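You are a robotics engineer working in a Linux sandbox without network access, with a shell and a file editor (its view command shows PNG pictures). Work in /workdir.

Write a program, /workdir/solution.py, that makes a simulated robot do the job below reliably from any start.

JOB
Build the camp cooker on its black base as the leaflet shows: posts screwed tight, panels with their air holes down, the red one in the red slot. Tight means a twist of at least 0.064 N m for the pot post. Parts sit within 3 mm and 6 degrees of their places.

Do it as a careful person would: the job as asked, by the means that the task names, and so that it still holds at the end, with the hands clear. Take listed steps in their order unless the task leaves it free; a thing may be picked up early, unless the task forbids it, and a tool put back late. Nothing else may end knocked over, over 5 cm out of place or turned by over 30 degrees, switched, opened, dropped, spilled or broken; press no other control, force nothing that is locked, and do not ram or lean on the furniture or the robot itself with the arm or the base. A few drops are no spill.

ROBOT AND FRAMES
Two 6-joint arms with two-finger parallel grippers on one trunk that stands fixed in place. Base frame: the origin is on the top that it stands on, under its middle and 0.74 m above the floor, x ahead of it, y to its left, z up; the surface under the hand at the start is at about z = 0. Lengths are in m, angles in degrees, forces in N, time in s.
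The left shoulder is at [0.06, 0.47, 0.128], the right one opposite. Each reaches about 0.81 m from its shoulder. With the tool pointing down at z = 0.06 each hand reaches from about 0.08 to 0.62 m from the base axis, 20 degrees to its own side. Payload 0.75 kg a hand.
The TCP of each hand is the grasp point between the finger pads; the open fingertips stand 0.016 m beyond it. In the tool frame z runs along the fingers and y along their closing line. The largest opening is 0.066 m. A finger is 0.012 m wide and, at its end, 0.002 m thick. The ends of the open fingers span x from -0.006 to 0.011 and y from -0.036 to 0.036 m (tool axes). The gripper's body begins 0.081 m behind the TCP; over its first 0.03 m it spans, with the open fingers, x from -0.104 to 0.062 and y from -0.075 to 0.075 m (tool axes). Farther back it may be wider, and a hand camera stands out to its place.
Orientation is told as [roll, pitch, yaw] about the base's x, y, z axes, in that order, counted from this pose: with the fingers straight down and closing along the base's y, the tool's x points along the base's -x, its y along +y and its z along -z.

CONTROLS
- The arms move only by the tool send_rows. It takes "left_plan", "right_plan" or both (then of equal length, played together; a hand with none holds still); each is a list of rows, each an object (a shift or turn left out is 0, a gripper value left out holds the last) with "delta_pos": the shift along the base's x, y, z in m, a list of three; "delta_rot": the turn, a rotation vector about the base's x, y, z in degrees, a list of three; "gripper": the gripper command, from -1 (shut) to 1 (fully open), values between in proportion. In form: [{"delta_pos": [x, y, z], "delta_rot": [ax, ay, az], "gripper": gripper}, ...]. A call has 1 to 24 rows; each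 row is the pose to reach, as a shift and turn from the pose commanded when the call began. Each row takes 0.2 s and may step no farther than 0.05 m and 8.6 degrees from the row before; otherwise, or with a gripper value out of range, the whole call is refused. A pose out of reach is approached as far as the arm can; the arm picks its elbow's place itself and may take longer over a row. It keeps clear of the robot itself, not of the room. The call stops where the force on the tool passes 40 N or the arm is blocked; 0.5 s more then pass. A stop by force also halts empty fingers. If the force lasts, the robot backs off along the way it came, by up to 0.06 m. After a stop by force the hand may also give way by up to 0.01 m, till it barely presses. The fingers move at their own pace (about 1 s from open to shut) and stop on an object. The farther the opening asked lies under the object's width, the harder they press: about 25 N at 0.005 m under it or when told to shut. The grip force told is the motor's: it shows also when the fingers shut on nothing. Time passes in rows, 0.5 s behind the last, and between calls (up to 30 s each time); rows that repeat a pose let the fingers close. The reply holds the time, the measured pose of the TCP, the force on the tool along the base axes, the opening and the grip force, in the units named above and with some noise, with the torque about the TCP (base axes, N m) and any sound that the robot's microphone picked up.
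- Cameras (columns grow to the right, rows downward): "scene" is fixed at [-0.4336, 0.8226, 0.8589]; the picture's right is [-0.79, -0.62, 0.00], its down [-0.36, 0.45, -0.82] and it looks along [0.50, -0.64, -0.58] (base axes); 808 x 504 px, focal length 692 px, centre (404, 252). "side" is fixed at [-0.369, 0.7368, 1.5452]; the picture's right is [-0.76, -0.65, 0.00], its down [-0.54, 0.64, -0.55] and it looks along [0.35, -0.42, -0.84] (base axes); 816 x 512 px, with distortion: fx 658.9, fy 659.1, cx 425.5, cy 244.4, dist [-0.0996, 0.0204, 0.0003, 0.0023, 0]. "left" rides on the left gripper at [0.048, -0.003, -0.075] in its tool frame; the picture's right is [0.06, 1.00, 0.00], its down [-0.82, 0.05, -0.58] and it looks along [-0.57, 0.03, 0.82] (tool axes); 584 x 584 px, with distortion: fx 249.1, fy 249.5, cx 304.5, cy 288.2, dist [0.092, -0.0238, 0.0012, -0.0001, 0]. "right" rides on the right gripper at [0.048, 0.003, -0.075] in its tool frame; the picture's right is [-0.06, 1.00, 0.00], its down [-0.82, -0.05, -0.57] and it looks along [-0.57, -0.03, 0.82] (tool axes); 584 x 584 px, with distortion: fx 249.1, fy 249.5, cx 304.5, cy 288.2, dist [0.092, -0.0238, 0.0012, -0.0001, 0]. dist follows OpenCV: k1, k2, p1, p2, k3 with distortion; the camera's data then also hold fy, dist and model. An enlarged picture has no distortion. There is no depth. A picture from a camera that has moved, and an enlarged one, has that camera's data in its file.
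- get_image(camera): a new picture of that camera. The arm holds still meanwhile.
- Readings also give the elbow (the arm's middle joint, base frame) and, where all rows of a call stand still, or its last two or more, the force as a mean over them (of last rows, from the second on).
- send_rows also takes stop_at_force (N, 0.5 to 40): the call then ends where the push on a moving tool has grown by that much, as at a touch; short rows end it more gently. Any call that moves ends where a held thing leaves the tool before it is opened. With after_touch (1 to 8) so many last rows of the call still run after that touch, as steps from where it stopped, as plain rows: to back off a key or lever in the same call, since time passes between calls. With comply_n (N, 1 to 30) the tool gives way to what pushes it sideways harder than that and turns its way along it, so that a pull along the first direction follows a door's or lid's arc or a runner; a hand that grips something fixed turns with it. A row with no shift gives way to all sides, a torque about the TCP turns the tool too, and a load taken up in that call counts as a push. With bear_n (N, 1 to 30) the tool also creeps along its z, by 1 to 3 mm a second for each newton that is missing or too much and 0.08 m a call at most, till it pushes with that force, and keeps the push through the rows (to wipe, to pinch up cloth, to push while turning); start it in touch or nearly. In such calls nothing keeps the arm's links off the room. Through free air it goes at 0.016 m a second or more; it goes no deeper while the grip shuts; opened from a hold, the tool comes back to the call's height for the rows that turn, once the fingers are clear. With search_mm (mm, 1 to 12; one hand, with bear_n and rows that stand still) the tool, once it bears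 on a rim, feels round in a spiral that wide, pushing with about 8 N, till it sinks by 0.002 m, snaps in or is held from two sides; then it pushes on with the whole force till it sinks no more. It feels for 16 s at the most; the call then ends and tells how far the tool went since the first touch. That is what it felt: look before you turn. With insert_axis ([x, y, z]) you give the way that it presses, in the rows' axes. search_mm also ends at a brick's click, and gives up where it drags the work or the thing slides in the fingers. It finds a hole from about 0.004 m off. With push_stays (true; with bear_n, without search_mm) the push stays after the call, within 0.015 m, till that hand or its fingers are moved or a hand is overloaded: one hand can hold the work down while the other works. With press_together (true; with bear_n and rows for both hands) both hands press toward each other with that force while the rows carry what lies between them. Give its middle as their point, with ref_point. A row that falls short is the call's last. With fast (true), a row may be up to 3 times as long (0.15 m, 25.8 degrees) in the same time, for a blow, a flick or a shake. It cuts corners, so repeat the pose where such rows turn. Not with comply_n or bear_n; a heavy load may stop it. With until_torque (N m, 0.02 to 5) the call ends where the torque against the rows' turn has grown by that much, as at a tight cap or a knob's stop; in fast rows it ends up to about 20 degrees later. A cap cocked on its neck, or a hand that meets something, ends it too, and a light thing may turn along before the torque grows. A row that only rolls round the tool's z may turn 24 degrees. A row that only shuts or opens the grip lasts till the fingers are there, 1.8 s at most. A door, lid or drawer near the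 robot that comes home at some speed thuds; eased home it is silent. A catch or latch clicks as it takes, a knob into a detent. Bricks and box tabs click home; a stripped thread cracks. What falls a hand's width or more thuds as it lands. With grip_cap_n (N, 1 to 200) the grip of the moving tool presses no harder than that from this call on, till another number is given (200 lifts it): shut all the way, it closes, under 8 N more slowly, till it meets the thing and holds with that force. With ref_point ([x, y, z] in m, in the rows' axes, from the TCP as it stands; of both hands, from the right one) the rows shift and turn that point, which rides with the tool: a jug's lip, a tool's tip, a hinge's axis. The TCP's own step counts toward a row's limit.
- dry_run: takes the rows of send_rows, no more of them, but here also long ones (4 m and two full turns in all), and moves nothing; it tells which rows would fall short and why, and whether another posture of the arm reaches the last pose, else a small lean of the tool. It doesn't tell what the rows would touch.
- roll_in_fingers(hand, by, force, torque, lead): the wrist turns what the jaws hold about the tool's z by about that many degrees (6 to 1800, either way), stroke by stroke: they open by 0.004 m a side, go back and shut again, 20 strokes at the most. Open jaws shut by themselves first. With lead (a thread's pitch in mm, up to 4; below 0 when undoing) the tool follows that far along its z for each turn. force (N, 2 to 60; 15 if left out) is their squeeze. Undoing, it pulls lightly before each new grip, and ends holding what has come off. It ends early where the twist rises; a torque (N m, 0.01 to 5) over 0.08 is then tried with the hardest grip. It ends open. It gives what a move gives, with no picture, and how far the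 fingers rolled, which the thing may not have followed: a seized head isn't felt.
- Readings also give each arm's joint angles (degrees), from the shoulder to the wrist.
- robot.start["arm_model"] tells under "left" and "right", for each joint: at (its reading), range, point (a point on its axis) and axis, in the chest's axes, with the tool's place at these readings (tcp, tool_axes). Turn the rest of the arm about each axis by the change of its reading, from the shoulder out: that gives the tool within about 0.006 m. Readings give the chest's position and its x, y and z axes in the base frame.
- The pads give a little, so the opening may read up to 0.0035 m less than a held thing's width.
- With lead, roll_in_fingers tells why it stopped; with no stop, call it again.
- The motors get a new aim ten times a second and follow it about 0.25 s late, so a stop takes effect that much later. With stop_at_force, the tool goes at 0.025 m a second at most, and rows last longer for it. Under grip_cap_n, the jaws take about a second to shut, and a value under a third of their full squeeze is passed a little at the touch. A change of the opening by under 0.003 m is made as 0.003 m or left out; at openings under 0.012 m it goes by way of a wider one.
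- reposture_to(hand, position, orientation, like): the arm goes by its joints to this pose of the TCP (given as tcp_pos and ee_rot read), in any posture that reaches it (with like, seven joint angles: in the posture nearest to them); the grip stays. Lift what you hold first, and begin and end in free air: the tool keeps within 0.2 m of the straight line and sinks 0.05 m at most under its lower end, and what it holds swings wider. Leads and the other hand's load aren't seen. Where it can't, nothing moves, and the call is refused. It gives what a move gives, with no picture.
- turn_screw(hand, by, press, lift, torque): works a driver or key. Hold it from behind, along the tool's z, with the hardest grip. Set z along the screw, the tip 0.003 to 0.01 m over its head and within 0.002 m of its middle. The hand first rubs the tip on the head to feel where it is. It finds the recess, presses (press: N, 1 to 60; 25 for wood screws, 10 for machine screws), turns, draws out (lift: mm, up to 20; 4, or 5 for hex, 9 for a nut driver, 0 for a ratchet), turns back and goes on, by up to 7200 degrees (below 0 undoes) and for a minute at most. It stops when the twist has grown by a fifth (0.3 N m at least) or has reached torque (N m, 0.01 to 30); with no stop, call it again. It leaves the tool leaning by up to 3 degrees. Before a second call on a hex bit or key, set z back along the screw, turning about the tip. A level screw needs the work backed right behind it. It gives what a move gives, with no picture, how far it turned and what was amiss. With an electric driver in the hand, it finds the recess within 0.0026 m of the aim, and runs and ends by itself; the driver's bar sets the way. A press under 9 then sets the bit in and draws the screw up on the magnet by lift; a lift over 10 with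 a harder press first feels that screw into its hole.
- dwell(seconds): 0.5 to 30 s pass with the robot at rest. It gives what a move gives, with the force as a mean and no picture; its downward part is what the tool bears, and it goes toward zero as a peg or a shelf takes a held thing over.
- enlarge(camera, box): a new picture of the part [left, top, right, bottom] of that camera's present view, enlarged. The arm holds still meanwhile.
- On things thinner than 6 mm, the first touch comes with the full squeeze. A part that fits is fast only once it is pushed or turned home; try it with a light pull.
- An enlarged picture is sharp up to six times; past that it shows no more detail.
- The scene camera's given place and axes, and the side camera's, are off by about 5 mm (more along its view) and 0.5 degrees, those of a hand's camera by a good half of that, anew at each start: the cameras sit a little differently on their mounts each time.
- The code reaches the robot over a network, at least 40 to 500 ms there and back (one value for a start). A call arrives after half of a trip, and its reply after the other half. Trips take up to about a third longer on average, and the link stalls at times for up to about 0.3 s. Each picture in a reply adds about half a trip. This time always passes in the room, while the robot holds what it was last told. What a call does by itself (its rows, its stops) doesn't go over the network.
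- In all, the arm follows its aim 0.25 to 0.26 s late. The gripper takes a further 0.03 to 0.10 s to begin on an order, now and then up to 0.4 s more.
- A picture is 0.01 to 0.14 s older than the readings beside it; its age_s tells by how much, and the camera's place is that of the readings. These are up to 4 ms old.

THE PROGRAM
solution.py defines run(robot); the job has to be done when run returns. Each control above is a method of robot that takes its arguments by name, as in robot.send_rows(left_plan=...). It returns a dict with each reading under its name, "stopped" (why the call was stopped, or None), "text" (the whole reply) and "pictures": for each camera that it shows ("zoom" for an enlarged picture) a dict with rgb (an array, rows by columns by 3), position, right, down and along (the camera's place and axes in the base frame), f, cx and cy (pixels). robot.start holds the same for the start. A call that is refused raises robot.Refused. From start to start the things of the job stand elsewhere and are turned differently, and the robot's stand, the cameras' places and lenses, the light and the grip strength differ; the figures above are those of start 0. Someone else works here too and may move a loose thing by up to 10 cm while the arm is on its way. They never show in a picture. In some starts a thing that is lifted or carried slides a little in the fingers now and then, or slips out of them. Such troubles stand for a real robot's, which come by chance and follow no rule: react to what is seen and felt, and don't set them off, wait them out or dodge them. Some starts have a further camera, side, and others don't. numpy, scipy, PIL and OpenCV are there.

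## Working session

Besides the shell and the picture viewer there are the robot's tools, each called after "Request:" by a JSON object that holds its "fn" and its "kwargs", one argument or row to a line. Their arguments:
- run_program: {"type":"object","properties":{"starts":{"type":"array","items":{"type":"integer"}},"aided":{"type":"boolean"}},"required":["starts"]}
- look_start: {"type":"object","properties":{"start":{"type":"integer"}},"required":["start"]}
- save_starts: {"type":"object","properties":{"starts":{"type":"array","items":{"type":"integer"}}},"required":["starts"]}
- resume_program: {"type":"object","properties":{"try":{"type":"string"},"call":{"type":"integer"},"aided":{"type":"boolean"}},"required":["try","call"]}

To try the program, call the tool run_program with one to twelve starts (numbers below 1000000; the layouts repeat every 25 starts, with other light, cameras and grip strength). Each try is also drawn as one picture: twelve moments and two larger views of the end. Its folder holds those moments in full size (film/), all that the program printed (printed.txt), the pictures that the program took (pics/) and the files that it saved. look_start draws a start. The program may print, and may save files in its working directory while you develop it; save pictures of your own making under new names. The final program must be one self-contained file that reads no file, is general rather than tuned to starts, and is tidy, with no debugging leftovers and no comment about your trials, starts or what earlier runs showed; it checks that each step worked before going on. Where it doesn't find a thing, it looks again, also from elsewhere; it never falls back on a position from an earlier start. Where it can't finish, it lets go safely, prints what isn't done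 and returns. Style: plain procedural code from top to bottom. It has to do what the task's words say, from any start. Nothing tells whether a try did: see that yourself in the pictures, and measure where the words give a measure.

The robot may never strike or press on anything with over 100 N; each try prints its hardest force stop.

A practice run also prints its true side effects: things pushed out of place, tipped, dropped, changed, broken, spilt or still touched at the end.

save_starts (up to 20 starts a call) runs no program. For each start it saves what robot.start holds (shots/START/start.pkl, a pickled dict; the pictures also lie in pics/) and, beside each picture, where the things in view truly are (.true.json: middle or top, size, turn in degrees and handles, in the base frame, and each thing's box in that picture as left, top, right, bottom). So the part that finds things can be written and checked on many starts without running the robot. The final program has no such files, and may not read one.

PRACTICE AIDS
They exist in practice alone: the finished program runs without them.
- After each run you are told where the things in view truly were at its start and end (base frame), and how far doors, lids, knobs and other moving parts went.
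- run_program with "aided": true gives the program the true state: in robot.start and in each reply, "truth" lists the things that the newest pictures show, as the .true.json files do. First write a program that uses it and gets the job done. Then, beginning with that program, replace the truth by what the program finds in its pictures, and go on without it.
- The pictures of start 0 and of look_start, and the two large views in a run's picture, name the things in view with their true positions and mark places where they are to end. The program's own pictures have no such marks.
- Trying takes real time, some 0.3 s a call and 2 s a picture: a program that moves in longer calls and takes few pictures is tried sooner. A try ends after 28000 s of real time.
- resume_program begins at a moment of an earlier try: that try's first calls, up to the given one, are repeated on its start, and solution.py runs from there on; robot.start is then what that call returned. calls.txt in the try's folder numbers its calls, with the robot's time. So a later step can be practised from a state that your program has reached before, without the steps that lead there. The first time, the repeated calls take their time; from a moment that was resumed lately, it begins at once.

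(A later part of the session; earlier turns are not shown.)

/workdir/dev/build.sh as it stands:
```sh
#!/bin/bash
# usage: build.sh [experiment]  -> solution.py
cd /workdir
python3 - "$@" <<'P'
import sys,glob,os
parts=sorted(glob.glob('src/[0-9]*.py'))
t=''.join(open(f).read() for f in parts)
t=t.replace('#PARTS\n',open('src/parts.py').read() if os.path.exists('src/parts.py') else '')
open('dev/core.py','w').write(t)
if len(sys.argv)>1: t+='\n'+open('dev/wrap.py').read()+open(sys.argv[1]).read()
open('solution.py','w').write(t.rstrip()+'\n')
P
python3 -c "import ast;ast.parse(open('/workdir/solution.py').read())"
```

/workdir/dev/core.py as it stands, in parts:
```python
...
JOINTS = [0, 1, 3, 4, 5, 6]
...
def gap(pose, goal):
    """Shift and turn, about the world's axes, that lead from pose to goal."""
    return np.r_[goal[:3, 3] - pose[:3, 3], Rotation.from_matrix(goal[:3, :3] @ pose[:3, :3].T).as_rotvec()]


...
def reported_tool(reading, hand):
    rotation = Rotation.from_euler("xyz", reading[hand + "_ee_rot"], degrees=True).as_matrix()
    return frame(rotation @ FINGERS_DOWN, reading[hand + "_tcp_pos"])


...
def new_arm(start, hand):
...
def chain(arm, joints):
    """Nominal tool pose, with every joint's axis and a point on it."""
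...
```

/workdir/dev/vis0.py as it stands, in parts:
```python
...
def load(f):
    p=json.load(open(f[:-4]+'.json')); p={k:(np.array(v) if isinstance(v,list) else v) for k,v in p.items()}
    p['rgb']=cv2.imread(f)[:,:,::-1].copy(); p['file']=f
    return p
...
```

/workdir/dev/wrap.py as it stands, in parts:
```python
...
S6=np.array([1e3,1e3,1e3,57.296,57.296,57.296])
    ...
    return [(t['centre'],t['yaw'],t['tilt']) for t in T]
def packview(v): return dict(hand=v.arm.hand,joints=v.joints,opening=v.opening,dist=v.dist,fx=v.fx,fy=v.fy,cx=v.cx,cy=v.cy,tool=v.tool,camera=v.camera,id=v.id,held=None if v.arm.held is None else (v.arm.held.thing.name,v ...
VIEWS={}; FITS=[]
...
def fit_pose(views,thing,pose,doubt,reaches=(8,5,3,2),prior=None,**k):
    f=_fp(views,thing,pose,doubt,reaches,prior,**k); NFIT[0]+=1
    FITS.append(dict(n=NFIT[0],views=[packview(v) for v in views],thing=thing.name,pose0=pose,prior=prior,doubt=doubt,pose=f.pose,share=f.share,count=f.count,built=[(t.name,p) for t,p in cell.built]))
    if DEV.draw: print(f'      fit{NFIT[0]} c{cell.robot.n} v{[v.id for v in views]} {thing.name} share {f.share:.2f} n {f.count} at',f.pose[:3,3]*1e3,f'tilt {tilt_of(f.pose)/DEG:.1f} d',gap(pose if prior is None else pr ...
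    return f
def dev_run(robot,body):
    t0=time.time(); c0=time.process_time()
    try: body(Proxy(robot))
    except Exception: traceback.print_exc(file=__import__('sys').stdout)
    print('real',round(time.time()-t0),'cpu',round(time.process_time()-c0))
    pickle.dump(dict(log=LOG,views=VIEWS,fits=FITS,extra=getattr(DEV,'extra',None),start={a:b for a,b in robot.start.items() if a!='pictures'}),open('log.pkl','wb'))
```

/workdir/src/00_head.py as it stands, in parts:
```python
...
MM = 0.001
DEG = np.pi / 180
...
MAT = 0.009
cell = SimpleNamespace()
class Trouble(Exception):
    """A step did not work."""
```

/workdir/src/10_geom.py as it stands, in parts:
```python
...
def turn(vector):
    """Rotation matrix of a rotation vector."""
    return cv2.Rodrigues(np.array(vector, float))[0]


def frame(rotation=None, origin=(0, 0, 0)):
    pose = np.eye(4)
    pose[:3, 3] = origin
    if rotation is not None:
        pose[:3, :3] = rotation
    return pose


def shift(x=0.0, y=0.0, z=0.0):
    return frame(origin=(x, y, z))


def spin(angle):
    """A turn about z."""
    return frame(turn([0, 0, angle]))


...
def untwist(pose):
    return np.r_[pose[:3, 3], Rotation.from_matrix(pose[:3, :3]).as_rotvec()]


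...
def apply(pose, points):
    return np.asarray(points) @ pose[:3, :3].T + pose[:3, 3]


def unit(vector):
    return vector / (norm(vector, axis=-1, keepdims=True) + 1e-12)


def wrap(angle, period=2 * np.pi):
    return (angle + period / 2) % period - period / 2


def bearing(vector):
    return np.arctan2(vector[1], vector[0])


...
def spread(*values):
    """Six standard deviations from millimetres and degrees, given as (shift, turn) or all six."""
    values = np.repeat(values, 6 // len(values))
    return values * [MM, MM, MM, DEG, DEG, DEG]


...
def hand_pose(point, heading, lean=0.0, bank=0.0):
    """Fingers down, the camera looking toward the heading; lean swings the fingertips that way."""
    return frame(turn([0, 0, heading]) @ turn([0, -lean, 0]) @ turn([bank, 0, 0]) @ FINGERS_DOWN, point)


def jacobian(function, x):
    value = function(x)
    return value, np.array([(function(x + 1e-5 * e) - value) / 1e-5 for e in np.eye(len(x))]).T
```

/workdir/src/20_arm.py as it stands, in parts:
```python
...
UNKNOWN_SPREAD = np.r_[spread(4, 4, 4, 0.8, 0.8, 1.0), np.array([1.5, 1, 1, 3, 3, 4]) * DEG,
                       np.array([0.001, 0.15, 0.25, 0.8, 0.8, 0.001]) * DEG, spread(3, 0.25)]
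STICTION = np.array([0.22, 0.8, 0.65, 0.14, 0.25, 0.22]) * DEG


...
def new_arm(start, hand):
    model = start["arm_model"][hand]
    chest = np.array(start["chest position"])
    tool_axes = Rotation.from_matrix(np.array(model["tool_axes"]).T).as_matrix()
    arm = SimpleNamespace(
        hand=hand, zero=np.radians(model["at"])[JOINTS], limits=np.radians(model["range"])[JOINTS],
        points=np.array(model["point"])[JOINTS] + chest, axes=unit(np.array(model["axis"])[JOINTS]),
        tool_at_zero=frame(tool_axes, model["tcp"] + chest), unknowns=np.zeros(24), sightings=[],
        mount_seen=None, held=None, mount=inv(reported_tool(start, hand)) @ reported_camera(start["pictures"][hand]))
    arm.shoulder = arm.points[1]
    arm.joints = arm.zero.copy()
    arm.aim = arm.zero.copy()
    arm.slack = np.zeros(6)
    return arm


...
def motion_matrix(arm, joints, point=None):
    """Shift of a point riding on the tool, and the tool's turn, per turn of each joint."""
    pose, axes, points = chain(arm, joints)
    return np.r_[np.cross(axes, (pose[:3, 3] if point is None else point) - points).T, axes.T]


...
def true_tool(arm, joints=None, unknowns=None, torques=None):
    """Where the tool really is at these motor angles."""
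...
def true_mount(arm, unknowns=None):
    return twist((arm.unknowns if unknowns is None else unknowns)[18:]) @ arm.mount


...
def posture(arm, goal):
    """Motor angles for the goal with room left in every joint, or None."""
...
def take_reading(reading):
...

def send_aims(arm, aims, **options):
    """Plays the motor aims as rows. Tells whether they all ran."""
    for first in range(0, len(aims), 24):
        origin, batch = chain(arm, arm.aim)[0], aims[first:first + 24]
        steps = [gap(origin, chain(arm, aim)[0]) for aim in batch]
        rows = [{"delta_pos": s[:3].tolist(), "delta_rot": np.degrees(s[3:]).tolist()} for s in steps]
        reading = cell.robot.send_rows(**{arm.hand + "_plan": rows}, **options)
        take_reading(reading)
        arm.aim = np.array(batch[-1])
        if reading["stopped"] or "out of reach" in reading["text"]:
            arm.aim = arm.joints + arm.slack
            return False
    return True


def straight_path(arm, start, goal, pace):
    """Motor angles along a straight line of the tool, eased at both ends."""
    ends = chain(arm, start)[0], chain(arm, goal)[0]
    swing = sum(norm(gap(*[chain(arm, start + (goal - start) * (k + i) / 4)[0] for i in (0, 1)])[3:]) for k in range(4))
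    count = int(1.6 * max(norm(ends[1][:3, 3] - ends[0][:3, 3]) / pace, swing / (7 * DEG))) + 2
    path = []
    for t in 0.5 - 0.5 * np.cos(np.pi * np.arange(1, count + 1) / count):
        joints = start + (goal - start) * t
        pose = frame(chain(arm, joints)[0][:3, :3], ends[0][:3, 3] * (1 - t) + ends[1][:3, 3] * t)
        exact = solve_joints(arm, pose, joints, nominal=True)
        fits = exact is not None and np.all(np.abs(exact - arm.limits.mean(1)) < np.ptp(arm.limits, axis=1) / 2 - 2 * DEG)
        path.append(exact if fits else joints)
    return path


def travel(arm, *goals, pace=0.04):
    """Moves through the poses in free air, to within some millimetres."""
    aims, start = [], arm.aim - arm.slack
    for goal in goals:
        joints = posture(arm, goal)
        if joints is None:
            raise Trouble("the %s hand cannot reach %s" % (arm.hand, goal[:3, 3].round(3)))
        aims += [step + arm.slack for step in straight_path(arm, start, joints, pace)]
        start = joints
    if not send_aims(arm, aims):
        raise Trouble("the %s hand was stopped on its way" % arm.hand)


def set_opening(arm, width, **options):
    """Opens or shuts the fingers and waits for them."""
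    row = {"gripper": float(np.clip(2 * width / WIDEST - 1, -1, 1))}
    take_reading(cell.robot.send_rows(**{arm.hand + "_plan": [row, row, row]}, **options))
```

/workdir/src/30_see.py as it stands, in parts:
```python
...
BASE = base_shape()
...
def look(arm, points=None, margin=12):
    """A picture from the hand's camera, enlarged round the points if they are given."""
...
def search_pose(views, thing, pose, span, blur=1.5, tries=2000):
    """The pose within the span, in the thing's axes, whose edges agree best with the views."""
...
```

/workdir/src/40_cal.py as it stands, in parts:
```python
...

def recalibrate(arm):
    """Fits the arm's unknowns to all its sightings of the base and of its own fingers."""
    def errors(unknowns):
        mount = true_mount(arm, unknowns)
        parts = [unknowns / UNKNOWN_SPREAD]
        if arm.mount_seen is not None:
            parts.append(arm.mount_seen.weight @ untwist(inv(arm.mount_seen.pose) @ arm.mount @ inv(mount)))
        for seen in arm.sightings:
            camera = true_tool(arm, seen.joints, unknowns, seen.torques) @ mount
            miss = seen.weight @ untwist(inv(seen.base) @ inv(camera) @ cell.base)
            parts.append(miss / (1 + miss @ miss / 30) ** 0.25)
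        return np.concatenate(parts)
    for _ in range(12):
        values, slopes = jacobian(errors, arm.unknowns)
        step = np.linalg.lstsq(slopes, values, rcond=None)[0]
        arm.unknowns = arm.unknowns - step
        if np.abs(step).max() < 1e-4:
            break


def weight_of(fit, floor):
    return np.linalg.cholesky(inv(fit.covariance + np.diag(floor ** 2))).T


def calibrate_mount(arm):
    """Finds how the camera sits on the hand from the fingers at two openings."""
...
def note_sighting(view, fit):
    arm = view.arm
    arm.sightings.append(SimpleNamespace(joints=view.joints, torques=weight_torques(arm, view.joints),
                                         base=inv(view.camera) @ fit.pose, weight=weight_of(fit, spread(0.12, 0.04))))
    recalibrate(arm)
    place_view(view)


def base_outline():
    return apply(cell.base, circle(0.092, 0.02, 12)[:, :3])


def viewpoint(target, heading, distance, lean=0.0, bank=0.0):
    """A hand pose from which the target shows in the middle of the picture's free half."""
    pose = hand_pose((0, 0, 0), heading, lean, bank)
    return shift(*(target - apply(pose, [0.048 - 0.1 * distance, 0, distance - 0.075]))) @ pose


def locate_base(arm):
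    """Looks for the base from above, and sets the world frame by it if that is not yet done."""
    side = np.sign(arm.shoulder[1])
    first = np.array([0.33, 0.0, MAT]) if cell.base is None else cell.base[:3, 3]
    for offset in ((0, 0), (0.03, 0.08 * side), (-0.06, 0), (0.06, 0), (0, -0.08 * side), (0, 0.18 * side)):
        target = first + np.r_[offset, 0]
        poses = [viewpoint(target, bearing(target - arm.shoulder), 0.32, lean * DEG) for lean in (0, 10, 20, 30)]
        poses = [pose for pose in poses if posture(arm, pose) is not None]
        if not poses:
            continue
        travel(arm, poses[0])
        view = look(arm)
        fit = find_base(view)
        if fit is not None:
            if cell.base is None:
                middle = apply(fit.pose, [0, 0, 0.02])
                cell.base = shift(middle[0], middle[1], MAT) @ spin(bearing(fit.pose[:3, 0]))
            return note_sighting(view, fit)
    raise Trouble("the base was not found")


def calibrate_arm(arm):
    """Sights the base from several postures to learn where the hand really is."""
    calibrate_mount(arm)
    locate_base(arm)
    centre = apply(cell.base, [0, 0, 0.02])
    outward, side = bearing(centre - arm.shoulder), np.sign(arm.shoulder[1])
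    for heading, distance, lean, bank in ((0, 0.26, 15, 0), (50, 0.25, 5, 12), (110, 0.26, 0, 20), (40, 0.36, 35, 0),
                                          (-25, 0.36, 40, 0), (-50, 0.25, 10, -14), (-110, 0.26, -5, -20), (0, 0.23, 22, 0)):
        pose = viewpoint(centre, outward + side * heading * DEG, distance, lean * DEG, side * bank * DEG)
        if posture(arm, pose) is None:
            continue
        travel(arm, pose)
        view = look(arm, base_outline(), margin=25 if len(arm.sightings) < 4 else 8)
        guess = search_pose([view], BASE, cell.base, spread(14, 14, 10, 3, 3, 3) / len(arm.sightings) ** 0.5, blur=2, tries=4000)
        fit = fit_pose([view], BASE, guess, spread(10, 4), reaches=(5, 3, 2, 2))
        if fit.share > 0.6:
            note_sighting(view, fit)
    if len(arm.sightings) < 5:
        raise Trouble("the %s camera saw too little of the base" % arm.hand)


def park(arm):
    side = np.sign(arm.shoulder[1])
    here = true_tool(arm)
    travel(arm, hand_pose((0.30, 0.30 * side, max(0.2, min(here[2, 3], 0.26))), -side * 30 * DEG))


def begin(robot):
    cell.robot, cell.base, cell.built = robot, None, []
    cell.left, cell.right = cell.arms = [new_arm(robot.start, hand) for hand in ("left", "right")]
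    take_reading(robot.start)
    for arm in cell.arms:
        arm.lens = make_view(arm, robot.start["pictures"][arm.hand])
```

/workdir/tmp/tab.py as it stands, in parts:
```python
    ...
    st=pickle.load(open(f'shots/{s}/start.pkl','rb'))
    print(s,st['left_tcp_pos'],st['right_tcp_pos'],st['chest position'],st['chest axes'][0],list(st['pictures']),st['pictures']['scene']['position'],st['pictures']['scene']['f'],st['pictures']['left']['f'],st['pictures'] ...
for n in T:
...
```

View /workdir/tmp/m.png

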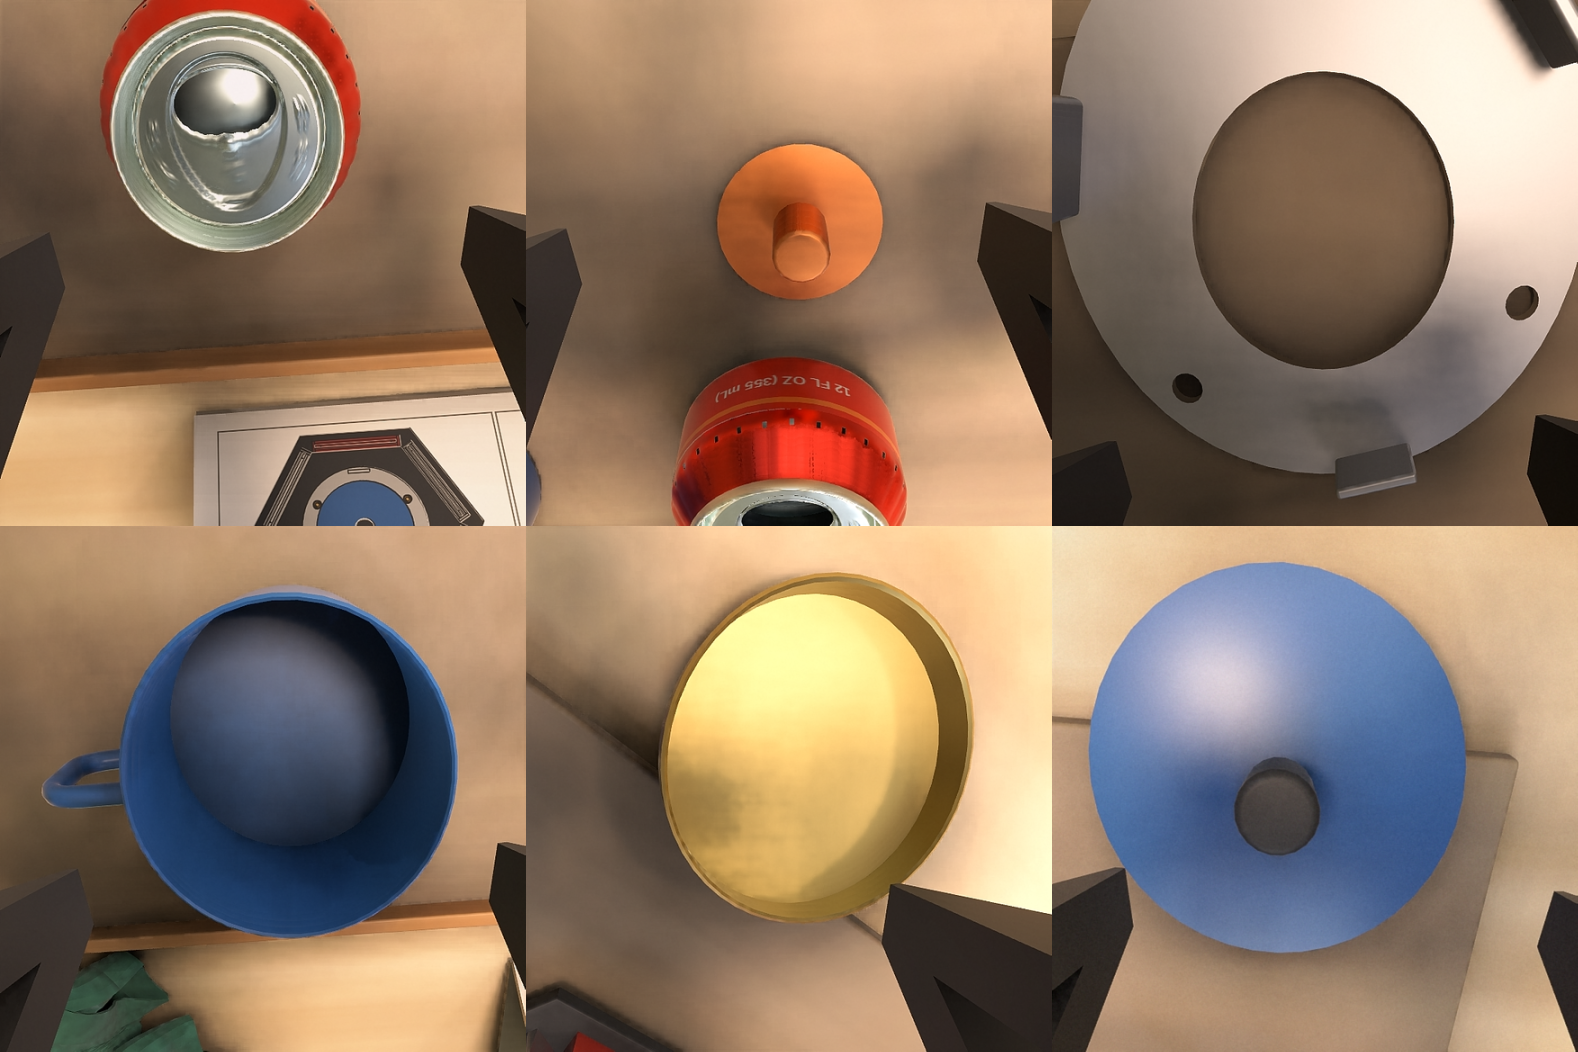

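View /workdir/start0/pics/000_scene.png

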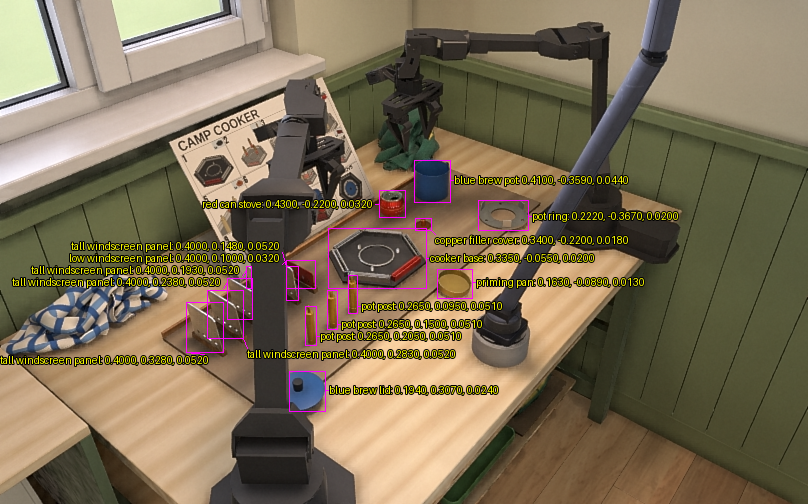

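```bash
cd /workdir && python3 - <<'P'
import json,glob
for f in ['shots/0/pics/000_scene.true.json']:
    for t in json.load(open(f)) if isinstance(json.load(open(f)),list) else json.load(open(f))['things']:
        print({k:v for k,v in t.items() if k!='box'})
P
python3 - <<'P'
import pickle,numpy as np
np.set_printoptions(precision=2,suppress=True,linewidth=200)
L=pickle.load(open('/workdir/runs/007_start1/log.pkl','rb'))
E=L['extra']
for hand in ('right',):
    X=[e for e in E if e[0]==hand]
    for i in range(20,45):
        print(X[i][1],np.degrees(X[i][2]-X[i-1][2]),np.degrees(X[i][4]-X[i-1][4]),np.degrees(X[i][2]-X[i][4]))
P
```

```text
{'name': 'priming pan', 'centre': [0.163, -0.089, 0.013], 'size': [0.067, 0.067, 0.016], 'yaw': 28.0, 'tilt': 10, 'foot_top_z': [-0.002, 0.029]}
{'name': 'red can stove', 'centre': [0.43, -0.22, 0.032], 'size': [0.058, 0.058, 0.045], 'yaw': -90.0, 'tilt': 0, 'foot_top_z': [0.009, 0.054]}
{'name': 'copper filler cover', 'centre': [0.34, -0.22, 0.018], 'size': [0.037, 0.037, 0.017], 'yaw': -90.0, 'tilt': 0, 'foot_top_z': [0.009, 0.026]}
{'name': 'pot ring', 'centre': [0.222, -0.367, 0.02], 'size': [0.112, 0.112, 0.022], 'yaw': 100.0, 'tilt': 0, 'foot_top_z': [0.009, 0.031]}
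{'name': 'blue brew pot', 'centre': [0.41, -0.359, 0.044], 'size': [0.111, 0.082, 0.07], 'yaw': -90.0, 'tilt': 0, 'foot_top_z': [0.009, 0.079]}
{'name': 'blue brew lid', 'centre': [0.194, 0.307, 0.024], 'size': [0.086, 0.086, 0.03], 'yaw': -151.0, 'tilt': 0, 'foot_top_z': [0.009, 0.039]}
{'name': 'low windscreen panel', 'centre': [0.4, 0.1, 0.032], 'size': [0.076, 0.002, 0.045], 'yaw': 0.0, 'tilt': 0, 'foot_top_z': [0.009, 0.054]}
{'name': 'tall windscreen panel', 'centre': [0.4, 0.148, 0.052], 'size': [0.076, 0.002, 0.085], 'yaw': 0.0, 'tilt': 3, 'foot_top_z': [0.009, 0.094]}
{'name': 'tall windscreen panel', 'centre': [0.4, 0.193, 0.052], 'size': [0.076, 0.002, 0.085], 'yaw': 0.0, 'tilt': 3, 'foot_top_z': [0.009, 0.094]}
{'name': 'tall windscreen panel', 'centre': [0.4, 0.238, 0.052], 'size': [0.076, 0.002, 0.085], 'yaw': 0.0, 'tilt': 3, 'foot_top_z': [0.009, 0.094]}
{'name': 'tall windscreen panel', 'centre': [0.4, 0.283, 0.052], 'size': [0.076, 0.002, 0.085], 'yaw': 0.0, 'tilt': 3, 'foot_top_z': [0.009, 0.094]}
{'name': 'tall windscreen panel', 'centre': [0.4, 0.328, 0.052], 'size': [0.076, 0.002, 0.085], 'yaw': 0.0, 'tilt': 3, 'foot_top_z': [0.009, 0.094]}
{'name': 'pot post', 'centre': [0.265, 0.095, 0.051], 'size': [0.015, 0.015, 0.083], 'yaw': -90.0, 'tilt': 0, 'foot_top_z': [0.009, 0.092]}
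{'name': 'pot post', 'centre': [0.265, 0.15, 0.051], 'size': [0.015, 0.015, 0.083], 'yaw': -90.0, 'tilt': 0, 'foot_top_z': [0.009, 0.092]}
{'name': 'pot post', 'centre': [0.265, 0.205, 0.051], 'size': [0.015, 0.015, 0.083], 'yaw': -90.0, 'tilt': 0, 'foot_top_z': [0.009, 0.092]}
{'name': 'cooker base', 'centre': [0.335, -0.055, 0.02], 'size': [0.208, 0.18, 0.022], 'yaw': -90.0, 'tilt': 0, 'foot_top_z': [0.009, 0.031]}
3 [-0.04  0.21 -0.13  0.02  0.    0.  ] [ 0.03 -0.07 -0.08 -0.    0.05  0.03] [ 0.5   0.25 -1.74 -0.97  0.29  0.43]
3 [-0.31  0.01 -1.1  -0.23  0.55  0.  ] [-0.    0.02 -0.92 -0.39  0.29 -0.07] [ 0.19  0.24 -1.92 -0.8   0.54  0.5 ]
3 [-0.01  0.2  -0.14 -0.02  0.05  0.03] [ 0.02 -0.07 -0.04 -0.11 -0.19  0.05] [ 0.16  0.51 -2.02 -0.71  0.79  0.47]
3 [ 0.28 -0.71 -1.03 -0.19 -0.15  0.54] [ 0.01 -0.06 -1.38  0.04  0.23  0.39] [ 0.42 -0.14 -1.67 -0.94  0.41  0.62]
3 [-0.39  0.19 -0.84 -0.    0.34 -0.08] [-0.09 -0.01 -0.79  0.12  0.4  -0.12] [ 0.13  0.06 -1.73 -1.06  0.35  0.66]
3 [ 0.03  0.28  0.22  0.14  0.03 -0.07] [ 0.02  0.08 -0.26 -0.02  0.38  0.13] [ 0.13  0.26 -1.25 -0.9  -0.    0.47]
3 [-0.04 -0.09  0.11 -0.01  0.07 -0.42] [-0.01 -0.07  0.02  0.   -0.05 -0.01] [ 0.1   0.25 -1.17 -0.91  0.11  0.05]
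3 [-0.19 -0.77  0.62  0.28  0.18  0.05] [-0.06 -0.18  0.14  0.03 -0.05 -0.17] [-0.03 -0.34 -0.68 -0.66  0.35  0.27]
3 [-0.1   1.15  0.29 -0.08 -0.1   0.01] [-0.25  0.03  0.71  0.2  -0.44 -0.02] [ 0.11  0.77 -1.11 -0.94  0.7   0.3 ]
3 [ 0.02 -0.18  0.4   0.07 -0.34  0.  ] [-0.02 -0.    0.26  0.    0.04 -0.02] [ 0.15  0.59 -0.97 -0.88  0.32  0.32]
3 [-0.18  0.44  0.05  0.04 -0.13  0.2 ] [-0.04  0.05  0.03 -0.01 -0.18  0.06] [ 0.01  0.99 -0.95 -0.83  0.36  0.46]
3 [-0.35  0.45 -0.66 -0.   -0.47  0.62] [-0.28  0.45 -0.11 -0.04 -0.45  0.22] [-0.06  0.98 -1.5  -0.8   0.34  0.86]
3 [-0.03 -0.12  0.16 -0.05 -0.02 -0.06] [-0.03 -0.01  0.03 -0.01 -0.02  0.08] [-0.06  0.87 -1.37 -0.83  0.34  0.72]
3 [ 0.   -0.53 -0.2  -0.07  0.02 -0.1 ] [-0.07  0.01 -0.09 -0.01 -0.12  0.03] [ 0.01  0.34 -1.47 -0.9   0.48  0.6 ]
3 [ 0.25 -0.39 -0.13 -0.14 -0.02 -0.42] [-0.03 -0.08 -0.02 -0.08  0.3  -0.1 ] [ 0.29  0.03 -1.59 -0.95  0.16  0.28]
3 [-0.25 -0.82  0.35  0.08  0.   -0.31] [-0.01 -0.43 -0.07 -0.05  0.11 -0.29] [ 0.05 -0.36 -1.16 -0.82  0.05  0.26]
3 [ 0.05  0.1  -0.46  0.05  0.    0.  ] [-0.01 -0.17  0.1   0.   -0.33 -0.01] [ 0.1  -0.09 -1.73 -0.77  0.38  0.27]
3 [-0.02  0.08 -0.52  0.13  0.    0.  ] [-0.06  0.   -0.44  0.22 -0.06 -0.13] [ 0.15 -0.01 -1.81 -0.86  0.44  0.4 ]
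3 [ 0.07 -0.14  0.11 -0.02  0.    0.03] [-0.02 -0.05 -0.3   0.    0.15 -0.01] [ 0.23 -0.09 -1.41 -0.89  0.28  0.44]
3 [ 0.07 -0.04 -0.28  0.01  0.06 -0.03] [ 0.    0.03 -0.17 -0.    0.04  0.01] [ 0.3  -0.17 -1.52 -0.88  0.3   0.41]
6 [-0.17  0.74 -0.05 -0.22  0.01 -0.  ] [-0.05 -0.17  0.21 -0.09 -0.64 -0.03] [ 0.18  0.75 -1.78 -1.01  0.95  0.44]
6 [ 0.    0.36  0.   -0.04  0.04  0.  ] [ 0.03  0.1  -0.17 -0.01  0.37  0.04] [ 0.15  1.01 -1.61 -1.04  0.62  0.4 ]
6 [ 0.34 -0.28  0.    0.06 -0.    0.  ] [-0.05  0.03 -0.04  0.01  0.11 -0.05] [ 0.54  0.71 -1.57 -0.99  0.51  0.45]
6 [ 0.09 -0.18  0.    0.03 -0.11  0.05] [ 0.07 -0.01 -0.04 -0.12 -0.15  0.11] [ 0.56  0.53 -1.53 -0.84  0.55  0.39]
6 [ 0.07 -0.64  0.   -0.05  0.    0.33] [ 0.09 -0.07  0.04 -0.14 -0.08  0.23] [ 0.54 -0.04 -1.57 -0.74  0.63  0.49]
```

```bash
cd /workdir && cat > tmp/a.py <<'P'
import pickle,numpy as np,sys
sys.path.insert(0,'dev')
from core import *
np.set_printoptions(precision=2,suppress=True,linewidth=200)
L=pickle.load(open('/workdir/runs/007_start1/log.pkl','rb'))
st=pickle.load(open('shots/1/start.pkl','rb'))
arm=new_arm(st,'right')
log=L['log']
prev=None
D=[]
for e in log[22:140]:
    r=e['r']
    if 'right_joint angles' not in r: continue
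    q=np.radians(r['right_joint angles'])[JOINTS]
    T=chain(arm,q)[0]; R=reported_tool(r,'right')
    D.append(gap(T,R)*[1e3,1e3,1e3,57.3,57.3,57.3])
    if 100<e['n']<125: print(e['n'],e['name'][:5],np.degrees(q),np.array(r['right_tcp_pos'])*1e3,r['right_ee_rot'],D[-1],np.array(r['right_elbow'])*1e3)
D=np.array(D);print(D.mean(0),D.std(0))
P
python3 tmp/a.py
```

```text
101 send_ [55.2 20.5 77.3  1.  71.2 -0.5] [341.  -60.6 151.4] [0.9, -11.0, 55.3] [ 0.47  0.25  0.04 -0.05  0.01 -0.03] [ 152.1 -337.9  387.8]
102 dwell [55.2 20.5 77.2  1.  71.2 -0.5] [341.1 -60.4 151.9] [0.9, -11.1, 55.3] [ 0.33  0.11 -0.05 -0.05  0.01 -0.03] [ 152.1 -337.9  387.8]
103 send_ [55.2 20.5 77.2  0.9 70.7 -0.5] [342.4 -59.7 152.6] [0.8, -11.7, 55.3] [ 0.38 -0.4   0.32  0.04 -0.05 -0.06] [ 152.1 -337.9  387.8]
104 dwell [55.1 20.5 77.2  0.9 70.7 -0.5] [342.4 -59.8 152.6] [0.8, -11.7, 55.3] [-0.34 -0.01  0.32  0.04 -0.05  0.04] [ 152.1 -337.9  387.8]
105 send_ [55.1 20.5 77.2  0.9 71.  -0.5] [341.8 -60.  152.7] [0.8, -11.4, 55.3] [-0.35  0.63  0.62  0.04 -0.05  0.04] [ 152.1 -337.9  387.8]
106 dwell [55.1 20.5 77.2  0.9 70.9 -0.5] [341.9 -60.1 152.5] [0.8, -11.4, 55.3] [-0.45  0.25  0.36 -0.05  0.01  0.04] [ 152.1 -337.9  387.8]
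107 send_ [55.1 20.5 77.2  0.9 71.1 -0.5] [342.  -60.6 152.3] [0.8, -11.3, 55.3] [ 0.05  0.31  0.29  0.04 -0.05  0.04] [ 152.1 -337.9  387.8]
108 dwell [55.1 20.5 77.1  0.8 71.1 -0.5] [342.1 -60.5 152.4] [0.8, -11.3, 55.3] [-0.36  0.26 -0.19  0.01  0.09  0.03] [ 152.1 -337.9  387.8]
109 send_ [55.1 20.5 77.1  0.8 71.  -0.5] [342.4 -59.9 152.7] [0.7, -11.5, 55.3] [-0.25  0.58  0.04  0.04 -0.05  0.01] [ 152.1 -337.9  387.8]
110 dwell [55.2 20.5 77.1  0.8 71.  -0.5] [342.3 -59.8 152.8] [0.7, -11.5, 55.3] [ 0.36  0.19  0.14  0.04 -0.05 -0.09] [ 152.1 -337.9  387.8]
111 send_ [55.3 20.5 77.1  0.6 70.9 -0.2] [342.2 -59.5 153.1] [0.6, -11.5, 55.2] [ 0.24  0.09  0.38 -0.02  0.04 -0.04] [ 152.1 -337.9  387.8]
112 dwell [55.3 20.4 77.1  0.6 70.9 -0.1] [342.1 -59.6 153.2] [0.6, -11.6, 55.2] [ 0.16  0.03 -0.39 -0.03  0.03  0.05] [ 151.1 -338.2  388. ]
113 send_ [55.3 20.4 77.1  0.7 71.3  0. ] [340.7 -60.5 153.3] [0.7, -11.2, 55.0] [-0.18  0.06 -0.02 -0.04  0.01 -0.02] [ 151.1 -338.2  388. ]
114 dwell [55.3 20.4 77.1  0.7 71.3  0. ] [340.6 -60.5 153.5] [0.7, -11.2, 55.0] [-0.28  0.06  0.18 -0.04  0.01 -0.02] [ 151.1 -337.9  389.1]
115 send_ [55.3 20.4 77.1  0.6 71.   0.1] [341.7 -59.3 153.6] [0.6, -11.6, 55.0] [-0.04  0.61  0.08  0.03 -0.06  0.05] [ 151.1 -337.9  389.1]
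116 dwell [55.3 20.3 77.1  0.6 70.8  0.2] [341.9 -58.8 153.9] [0.6, -11.8, 55.0] [-0.21  0.59 -0.63 -0.06 -0.03  0.15] [ 151.1 -337.9  389.1]
117 send_ [55.8 20.3 77.2  0.5 71.   0.6] [338.6 -57.5 154.2] [0.7, -11.6, 54.9] [ 0.43  0.53  0.4   0.09  0.01 -0.05] [ 150.  -337.9  389. ]
118 dwell [55.8 20.3 77.2  0.5 71.   0.6] [338.3 -57.5 154.3] [0.7, -11.6, 54.9] [ 0.13  0.53  0.5   0.09  0.01 -0.05] [ 150.  -337.9  389. ]
119 send_ [55.8 20.2 77.2  0.5 71.   0.7] [338.1 -57.8 154.4] [0.7, -11.6, 54.9] [-0.04  0.27 -0.26 -0.    0.05  0.04] [ 150.  -337.9  389. ]
120 dwell [55.8 20.2 77.2  0.5 71.   0.7] [338.  -57.7 154.6] [0.7, -11.6, 54.9] [-0.14  0.37 -0.06 -0.    0.05  0.04] [ 150.  -337.9  389. ]
121 send_ [55.8 20.2 77.1  0.5 71.5  0.7] [336.8 -58.7 154.7] [0.7, -11.2, 54.9] [-0.61  0.44 -0.21  0.    0.06  0.04] [ 150.  -337.9  389. ]
122 dwell [55.9 20.2 77.   0.5 71.5  0.7] [336.8 -58.5 155.1] [0.7, -11.3, 55.0] [-0.12 -0.18 -0.39  0.    0.06  0.04] [ 150.  -337.9  389. ]
123 send_ [55.9 20.2 77.   0.4 71.5  0.7] [337.3 -58.3 155.4] [0.6, -11.3, 55.0] [ 0.11  0.2  -0.09  0.    0.06  0.01] [ 148.9 -337.9  389. ]
124 dwell [55.9 20.2 77.   0.4 71.5  0.7] [337.3 -58.2 155.6] [0.6, -11.4, 55.0] [ 0.11  0.3   0.11  0.08 -0.    0.01] [ 148.9 -337.9  389. ]
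[-0.02  0.23  0.1   0.   -0.    0.  ] [0.26 0.24 0.32 0.05 0.05 0.05]
```

```bash
cd /workdir && cat > tmp/a.py <<'P'
import pickle,numpy as np,sys
np.set_printoptions(precision=2,suppress=True,linewidth=200)
L=pickle.load(open('/workdir/runs/007_start1/log.pkl','rb'))
E=L['extra']
for hand in ('right','left'):
    X=[e for e in E if e[0]==hand]
    A=np.degrees([e[2] for e in X]); Q=np.degrees([e[4] for e in X]); D=A-Q
    dA=np.diff(A,axis=0)
    for j in (3,4):
        y=D[1:,j]
        M=np.c_[np.ones(len(y)),dA,D[:-1,j],D[1:,:3]]
        c=np.linalg.lstsq(M,y,rcond=None)[0]
        print(hand,j,'std',y.std().round(3),'res',(y-M@c).std().round(3),c)
    print(D[:,4])
    print(D[:,3])
P
python3 tmp/a.py; grep -n "send_rows" runs/007_start1/calls.txt | sed -n 40,42p
```

```text
right 3 std 0.114 res 0.083 [-0.5   0.01 -0.03  0.04  0.56  0.11  0.08  0.47  0.    0.03 -0.03]
right 4 std 0.227 res 0.166 [-0.17 -0.26  0.01  0.26 -0.2   0.15  0.27  0.29  0.14  0.1  -0.3 ]
[ 0.4   0.02  0.15  0.03  0.38  0.66  0.32  0.41  0.48  0.45  0.79  0.79  0.73  0.46  0.48  0.43  0.63  0.73  0.38  0.34  0.29  0.54  0.79  0.41  0.35 -0.    0.11  0.35  0.7   0.32  0.36  0.34  0.34
  0.48  0.16  0.05  0.38  0.44  0.28  0.3   0.95  0.62  0.51  0.55  0.63  0.41  0.75  0.49  0.47  0.08  0.43  0.43  0.28  0.34  0.51  0.73  0.79  0.77  0.87  0.77]
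[-0.65 -0.74 -0.89 -0.82 -0.81 -0.81 -0.93 -0.74 -0.81 -0.9  -0.92 -0.73 -0.71 -0.68 -0.66 -0.6  -0.7  -0.7  -0.59 -0.99 -0.97 -0.8  -0.71 -0.94 -1.06 -0.9  -0.91 -0.66 -0.94 -0.88 -0.83 -0.8  -0.83
 -0.9  -0.95 -0.82 -0.77 -0.86 -0.89 -0.88 -1.01 -1.04 -0.99 -0.84 -0.74 -0.96 -0.94 -0.74 -0.74 -0.82 -0.82 -0.82 -1.   -1.05 -0.88 -0.73 -0.92 -1.05 -0.83 -0.75]
left 3 std 0.129 res 0.102 [-0.96  0.   -0.   -0.02  0.31  0.03 -0.03  0.2  -0.14  0.08  0.03]
left 4 std 0.221 res 0.179 [-0.43  0.13 -0.04  0.22 -0.    0.08 -0.01 -0.05 -0.39  0.11 -0.48]
[-0.58 -0.52 -0.58 -0.62 -0.49 -0.94 -0.92 -0.76 -0.8  -0.52 -0.82 -0.37 -0.36 -0.32 -0.49 -0.81 -0.69 -0.92 -0.69 -0.84 -0.84 -0.8  -0.41 -0.5  -0.94 -0.75 -0.64 -0.78 -0.72 -0.44 -0.81 -0.79 -0.38
 -0.91 -0.87 -0.32 -0.23 -0.84 -0.65 -1.28 -0.68 -0.58 -1.17 -0.85 -0.74 -0.47 -0.59 -0.44 -0.9  -0.62 -0.35 -0.55 -0.37 -0.78 -0.56 -0.84 -0.67 -0.54 -1.16 -0.68]
[-1.34 -1.38 -1.27 -1.31 -1.26 -1.13 -1.23 -1.38 -1.38 -1.31 -1.34 -1.23 -1.36 -1.22 -1.31 -1.25 -1.72 -1.54 -1.59 -1.57 -1.54 -1.49 -1.52 -1.17 -1.33 -1.28 -1.31 -1.25 -1.32 -1.48 -1.28 -1.37 -1.33
 -1.55 -1.46 -1.34 -1.13 -1.47 -1.26 -1.42 -1.49 -1.46 -1.32 -1.44 -1.31 -1.38 -1.3  -1.36 -1.31 -1.24 -1.39 -1.2  -1.22 -1.31 -1.33 -1.07 -1.46 -1.62 -1.52 -1.26]
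75:75 104.8 s send_rows
77:77 107.6 s send_rows
79:79 110.4 s send_rows
```

```bash
cd /workdir && python3 - <<'P'
import re
s=open('src/20_arm.py').read()
s=s.replace("""STICTION = np.array([0.22, 0.8, 0.65, 0.14, 0.25, 0.22]) * DEG
""","""# How far a motor's aim has to lead its joint before the joint moves.
STICTION = np.array([0.21, 0.6, 0.25, 0.03, 0.0, 0.08]) * DEG
""")
s=s.replace("""        mount_seen=None, held=None,""","""        doubt=UNKNOWN_SPREAD.copy(), mount_seen=None, held=None,""")
s=s.replace("""    arm.slack = np.zeros(6)
    return arm""","""    arm.slack, arm.lead = np.zeros(6), np.zeros(6)
    return arm""")
i=s.index('def send_aims'); j=s.index('def straight_path')
s=s[:i]+'''def send_path(arm, path, learn=1.0, **options):
    """Takes the joints along the path, leading each motor by its friction. Tells whether all rows ran."""
    aims, previous = [], arm.joints
    for joints in path:
        arm.lead = np.clip(arm.lead + STICTION * (joints - previous) / (0.04 * DEG), -STICTION, STICTION)
        aims.append(joints + arm.slack + arm.lead)
        previous = joints
    for first in range(0, len(aims), 24):
        origin, batch = chain(arm, arm.aim)[0], aims[first:first + 24]
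        steps = [gap(origin, chain(arm, aim)[0]) for aim in batch]
        rows = [{"delta_pos": s[:3].tolist(), "delta_rot": np.degrees(s[3:]).tolist()} for s in steps]
        reading = cell.robot.send_rows(**{arm.hand + "_plan": rows}, **options)
        take_reading(reading)
        arm.aim = batch[-1]
        if reading["stopped"] or "out of reach" in reading["text"]:
            forget_aim(arm)
            return False
    arm.slack = arm.slack + learn * (path[-1] - arm.joints)
    return True


def forget_aim(arm):
    """After a call that ends at a place of its own, the aim is taken to lie where the arm is."""
    arm.lead = np.zeros(6)
    arm.aim = arm.joints + arm.slack


'''+s[j:]
i=s.index('def travel'); j=s.index('def set_opening')
s=s[:i]+'''def travel(arm, *goals, pace=0.04):
    """Moves through the poses in free air, to within some millimetres."""
    path = [arm.joints]
    for goal in goals:
        joints = posture(arm, goal)
        if joints is None:
            raise Trouble("the %s hand cannot reach %s" % (arm.hand, goal[:3, 3].round(3)))
        path += straight_path(arm, path[-1], joints, pace)
    if not send_path(arm, path[1:]):
        raise Trouble("the %s hand was stopped on its way" % arm.hand)


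def settle(arm, goal, point=(0, 0, 0), within=0.6 * MM, tries=6):
    """Nudges the tool onto the goal in free air; a point riding on it counts most. The wrist does the finest part."""
    weights = np.array([1, 1, 0.5, 0.06, 0.06, 0.04])
    for _ in range(tries):
        error = gap(true_tool(arm) @ shift(*point), goal @ shift(*point))
        if norm(weights * error) < within:
            return True
        motion = motion_matrix(arm, arm.joints, apply(chain(arm, arm.joints)[0], point))
        step = np.linalg.solve(motion, error)
        free = np.abs(step) > np.array([0.08, 0.12, 0.12, 0, 0, 0]) * DEG
        step[~free] = 0
        step[free] = np.linalg.lstsq(weights[:, None] * motion[:, free], weights * error, rcond=None)[0]
        send_path(arm, [arm.joints + step * share for share in (0.6, 1)], np.array([1, 1, 1, 0.6, 0.5, 0.8]) * free)
    return False


'''+s[j:]
open('src/20_arm.py','w').write(s)

s=open('src/40_cal.py').read()
i=s.index('def recalibrate'); j=s.index('def weight_of')
s=s[:i]+'''def recalibrate(arm):
    """Fits the arm's unknowns to its sightings of the base and of its own fingers; the first arm also places the base."""
    def base_at(x):
        return cell.base @ shift(*x[24:26]) @ spin(x[26]) if len(x) > 24 else cell.base

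    def errors(x):
        mount, base = true_mount(arm, x[:24]), base_at(x)
        parts = [x[:24] / arm.doubt, untwist(inv(arm.mount_seen.pose) @ arm.mount @ inv(mount)) @ arm.mount_seen.weight]
        for seen in arm.sightings:
            camera = true_tool(arm, seen.joints, x[:24], seen.torques) @ mount
            miss = untwist(inv(seen.base) @ inv(camera) @ base) @ seen.weight
            parts.append(miss / (1 + miss @ miss / 60) ** 0.25 if len(arm.sightings) > 4 else miss)
        return np.concatenate(parts)
    x = np.r_[arm.unknowns, np.zeros(3 if arm.sightings and not cell.anchored else 0)]
    for _ in range(15):
        values, slopes = jacobian(errors, x)
        step = np.linalg.lstsq(slopes, values, rcond=None)[0]
        x = x - step
        if np.abs(step).max() < 1e-4:
            break
    arm.unknowns, cell.base = x[:24], base_at(x)


'''+s[j:]
s=s.replace("np.diag(floor ** 2))).T","np.diag(floor ** 2)))")
s=s.replace("true_mount(arm, unknowns)","true_mount(arm, unknowns)")
i=s.index('def calibrate_arm'); j=s.index('def park')
s=s[:i]+'''def calibrate_arm(arm):
    """Sights the base from several postures to learn where the hand really is."""
    if cell.anchored:
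        arm.doubt[:6] = spread(15, 15, 4, 0.8, 0.8, 1.5)
    calibrate_mount(arm)
    locate_base(arm)
    side = np.sign(arm.shoulder[1])
    for heading, distance, lean, bank in ((0, 0.2, 10, 0), (60, 0.22, 0, 10), (120, 0.24, 0, 15), (30, 0.32, 40, 0),
                                          (-30, 0.3, 40, 0), (-60, 0.22, 5, -10), (-120, 0.24, 0, -15)):
        centre = apply(cell.base, [0, 0, 0.02])
        pose = viewpoint(centre, bearing(centre - arm.shoulder) + side * heading * DEG, distance, lean * DEG, side * bank * DEG)
        travel(arm, within_reach(arm, pose, centre))
        view = look(arm, base_outline(), margin=25 if len(arm.sightings) < 4 else 8)
        guess = search_pose([view], BASE, cell.base, spread(14, 14, 10, 3, 3, 3) / len(arm.sightings) ** 0.5, blur=2, tries=4000)
        fit = fit_pose([view], BASE, guess, spread(10, 4), reaches=(5, 3, 2, 2))
        if fit.share > 0.6:
            note_sighting(view, fit)
    if len(arm.sightings) < 5:
        raise Trouble("the %s camera saw too little of the base" % arm.hand)
    cell.anchored = True


'''+s[j:]
i=s.index('def locate_base')
s=s[:i]+'''def within_reach(arm, pose, pivot):
    """The pose, swung about the pivot toward the shoulder or away from it as little as the arm needs."""
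    axis = np.cross([0, 0, 1], unit((pivot - arm.shoulder) * [1, 1, 0]))
    for angle in sorted(range(-50, 31, 2), key=abs):
        swung = shift(*pivot) @ frame(turn(axis * angle * DEG)) @ shift(*-pivot) @ pose
        if posture(arm, swung) is not None:
            return swung
    raise Trouble("the %s hand cannot reach %s" % (arm.hand, pivot.round(3)))


'''+s[i:]
s=s.replace('''        poses = [viewpoint(target, bearing(target - arm.shoulder), 0.32, lean * DEG) for lean in (0, 10, 20, 30)]
        poses = [pose for pose in poses if posture(arm, pose) is not None]
        if not poses:
            continue
        travel(arm, poses[0])
''','''        travel(arm, within_reach(arm, viewpoint(target, bearing(target - arm.shoulder), 0.32), target))
''')
s=s.replace("cell.robot, cell.base, cell.built = robot, None, []","cell.robot, cell.base, cell.anchored, cell.built = robot, None, False, []")
open('src/40_cal.py','w').write(s)

s=open('dev/wrap.py').read()
s=s.replace('''def packview''','''T0={}
def to_world(p):
    b=T0['cooker base'][0]; return apply(cell.base@inv(shift(b['centre'][0],b['centre'][1],MAT)@spin((b['yaw']+90)*DEG)),p)
def calib_report(arm):
    u=arm.unknowns; print(arm.hand,'base',untwist(cell.base)*S6,'stand',u[:6]*S6,'zero',u[6:12]/DEG,'sag',u[12:18]/DEG,'mount',u[18:]*S6)
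    R=np.array([untwist(inv(s.base)@inv(true_tool(arm,s.joints)@true_mount(arm))@cell.base)*S6 for s in arm.sightings])
    print('   n',len(R),'res rms',np.sqrt((R**2).mean(0)),'max',abs(R).max(0))
def packview''')
s=s.replace("""    t0=time.time(); c0=time.process_time()
""","""    t0=time.time(); c0=time.process_time()
    for t in robot.start.get('truth') or []: T0.setdefault(t['name'],[]).append(t)
""")
open('dev/wrap.py','w').write(s)
P
cat > dev/e4.py <<'P'
def body(robot):
    begin(robot); rng=np.random.default_rng(1); DEV.extra={}
    park(cell.left)
    for arm in (cell.right,cell.left):
        DEV.draw=False; calibrate_arm(arm); calib_report(arm)
        names=['priming pan','pot ring','blue brew pot','red can stove','copper filler cover'] if arm.hand=='right' else ['pot post','low windscreen panel','tall windscreen panel','blue brew lid']
        for n in names:
            t=T0[n][-1 if n.startswith('tall') else 0]; c=to_world(t['centre']); r=max(t['size'])/2*1.15+0.006
            ids=[]
            for h,l in ((0,0),(0,50),(70,35),(-70,35)):
                d=0.15
                while True:
                    p=viewpoint(c,bearing(c-arm.shoulder)+h*DEG,d,l*DEG)
                    try: p=within_reach(arm,p,c)
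                    except Trouble: p=None;break
                    if p[2,3]>0.135: break
                    d+=0.01
                if p is None or min(norm(apply(p,[0,0,-k])[:2]) for k in (0,.1,.2))<0.15: continue
                try: travel(arm,p)
                except Trouble as e: print(e); continue
                ids.append(look(arm,c+r*np.r_[np.eye(3),-np.eye(3)],margin=3).id)
            DEV.extra[n]=(c,t,ids); print(n,ids)
        p=apply(cell.base,[0,0.06 if arm.hand=='left' else 0,0.12])
        G=hand_pose(p,bearing(p-arm.shoulder),10*DEG); travel(arm,G)
        if arm.hand=='right':
            for k in range(8):
                take_reading(robot.send_rows(right_plan=[{}])); print('zero',arm.joints/DEG)
            for k in range(8):
                take_reading(robot.dwell(seconds=0.7)); print('dwell',arm.joints/DEG)
        for k in range(6):
            G2=shift(*rng.normal(size=3)*[.003,.003,.012])@G
            travel(arm,G2,pace=0.01); e0=gap(true_tool(arm),G2)*S6; n0=robot.n
            ok=settle(arm,G2); print('settle',e0,ok,robot.n-n0,gap(true_tool(arm),G2)*S6)
        park(arm)
def run(robot): dev_run(robot,body)
P
dev/build.sh dev/e4.py
```

```text
(no output)
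```

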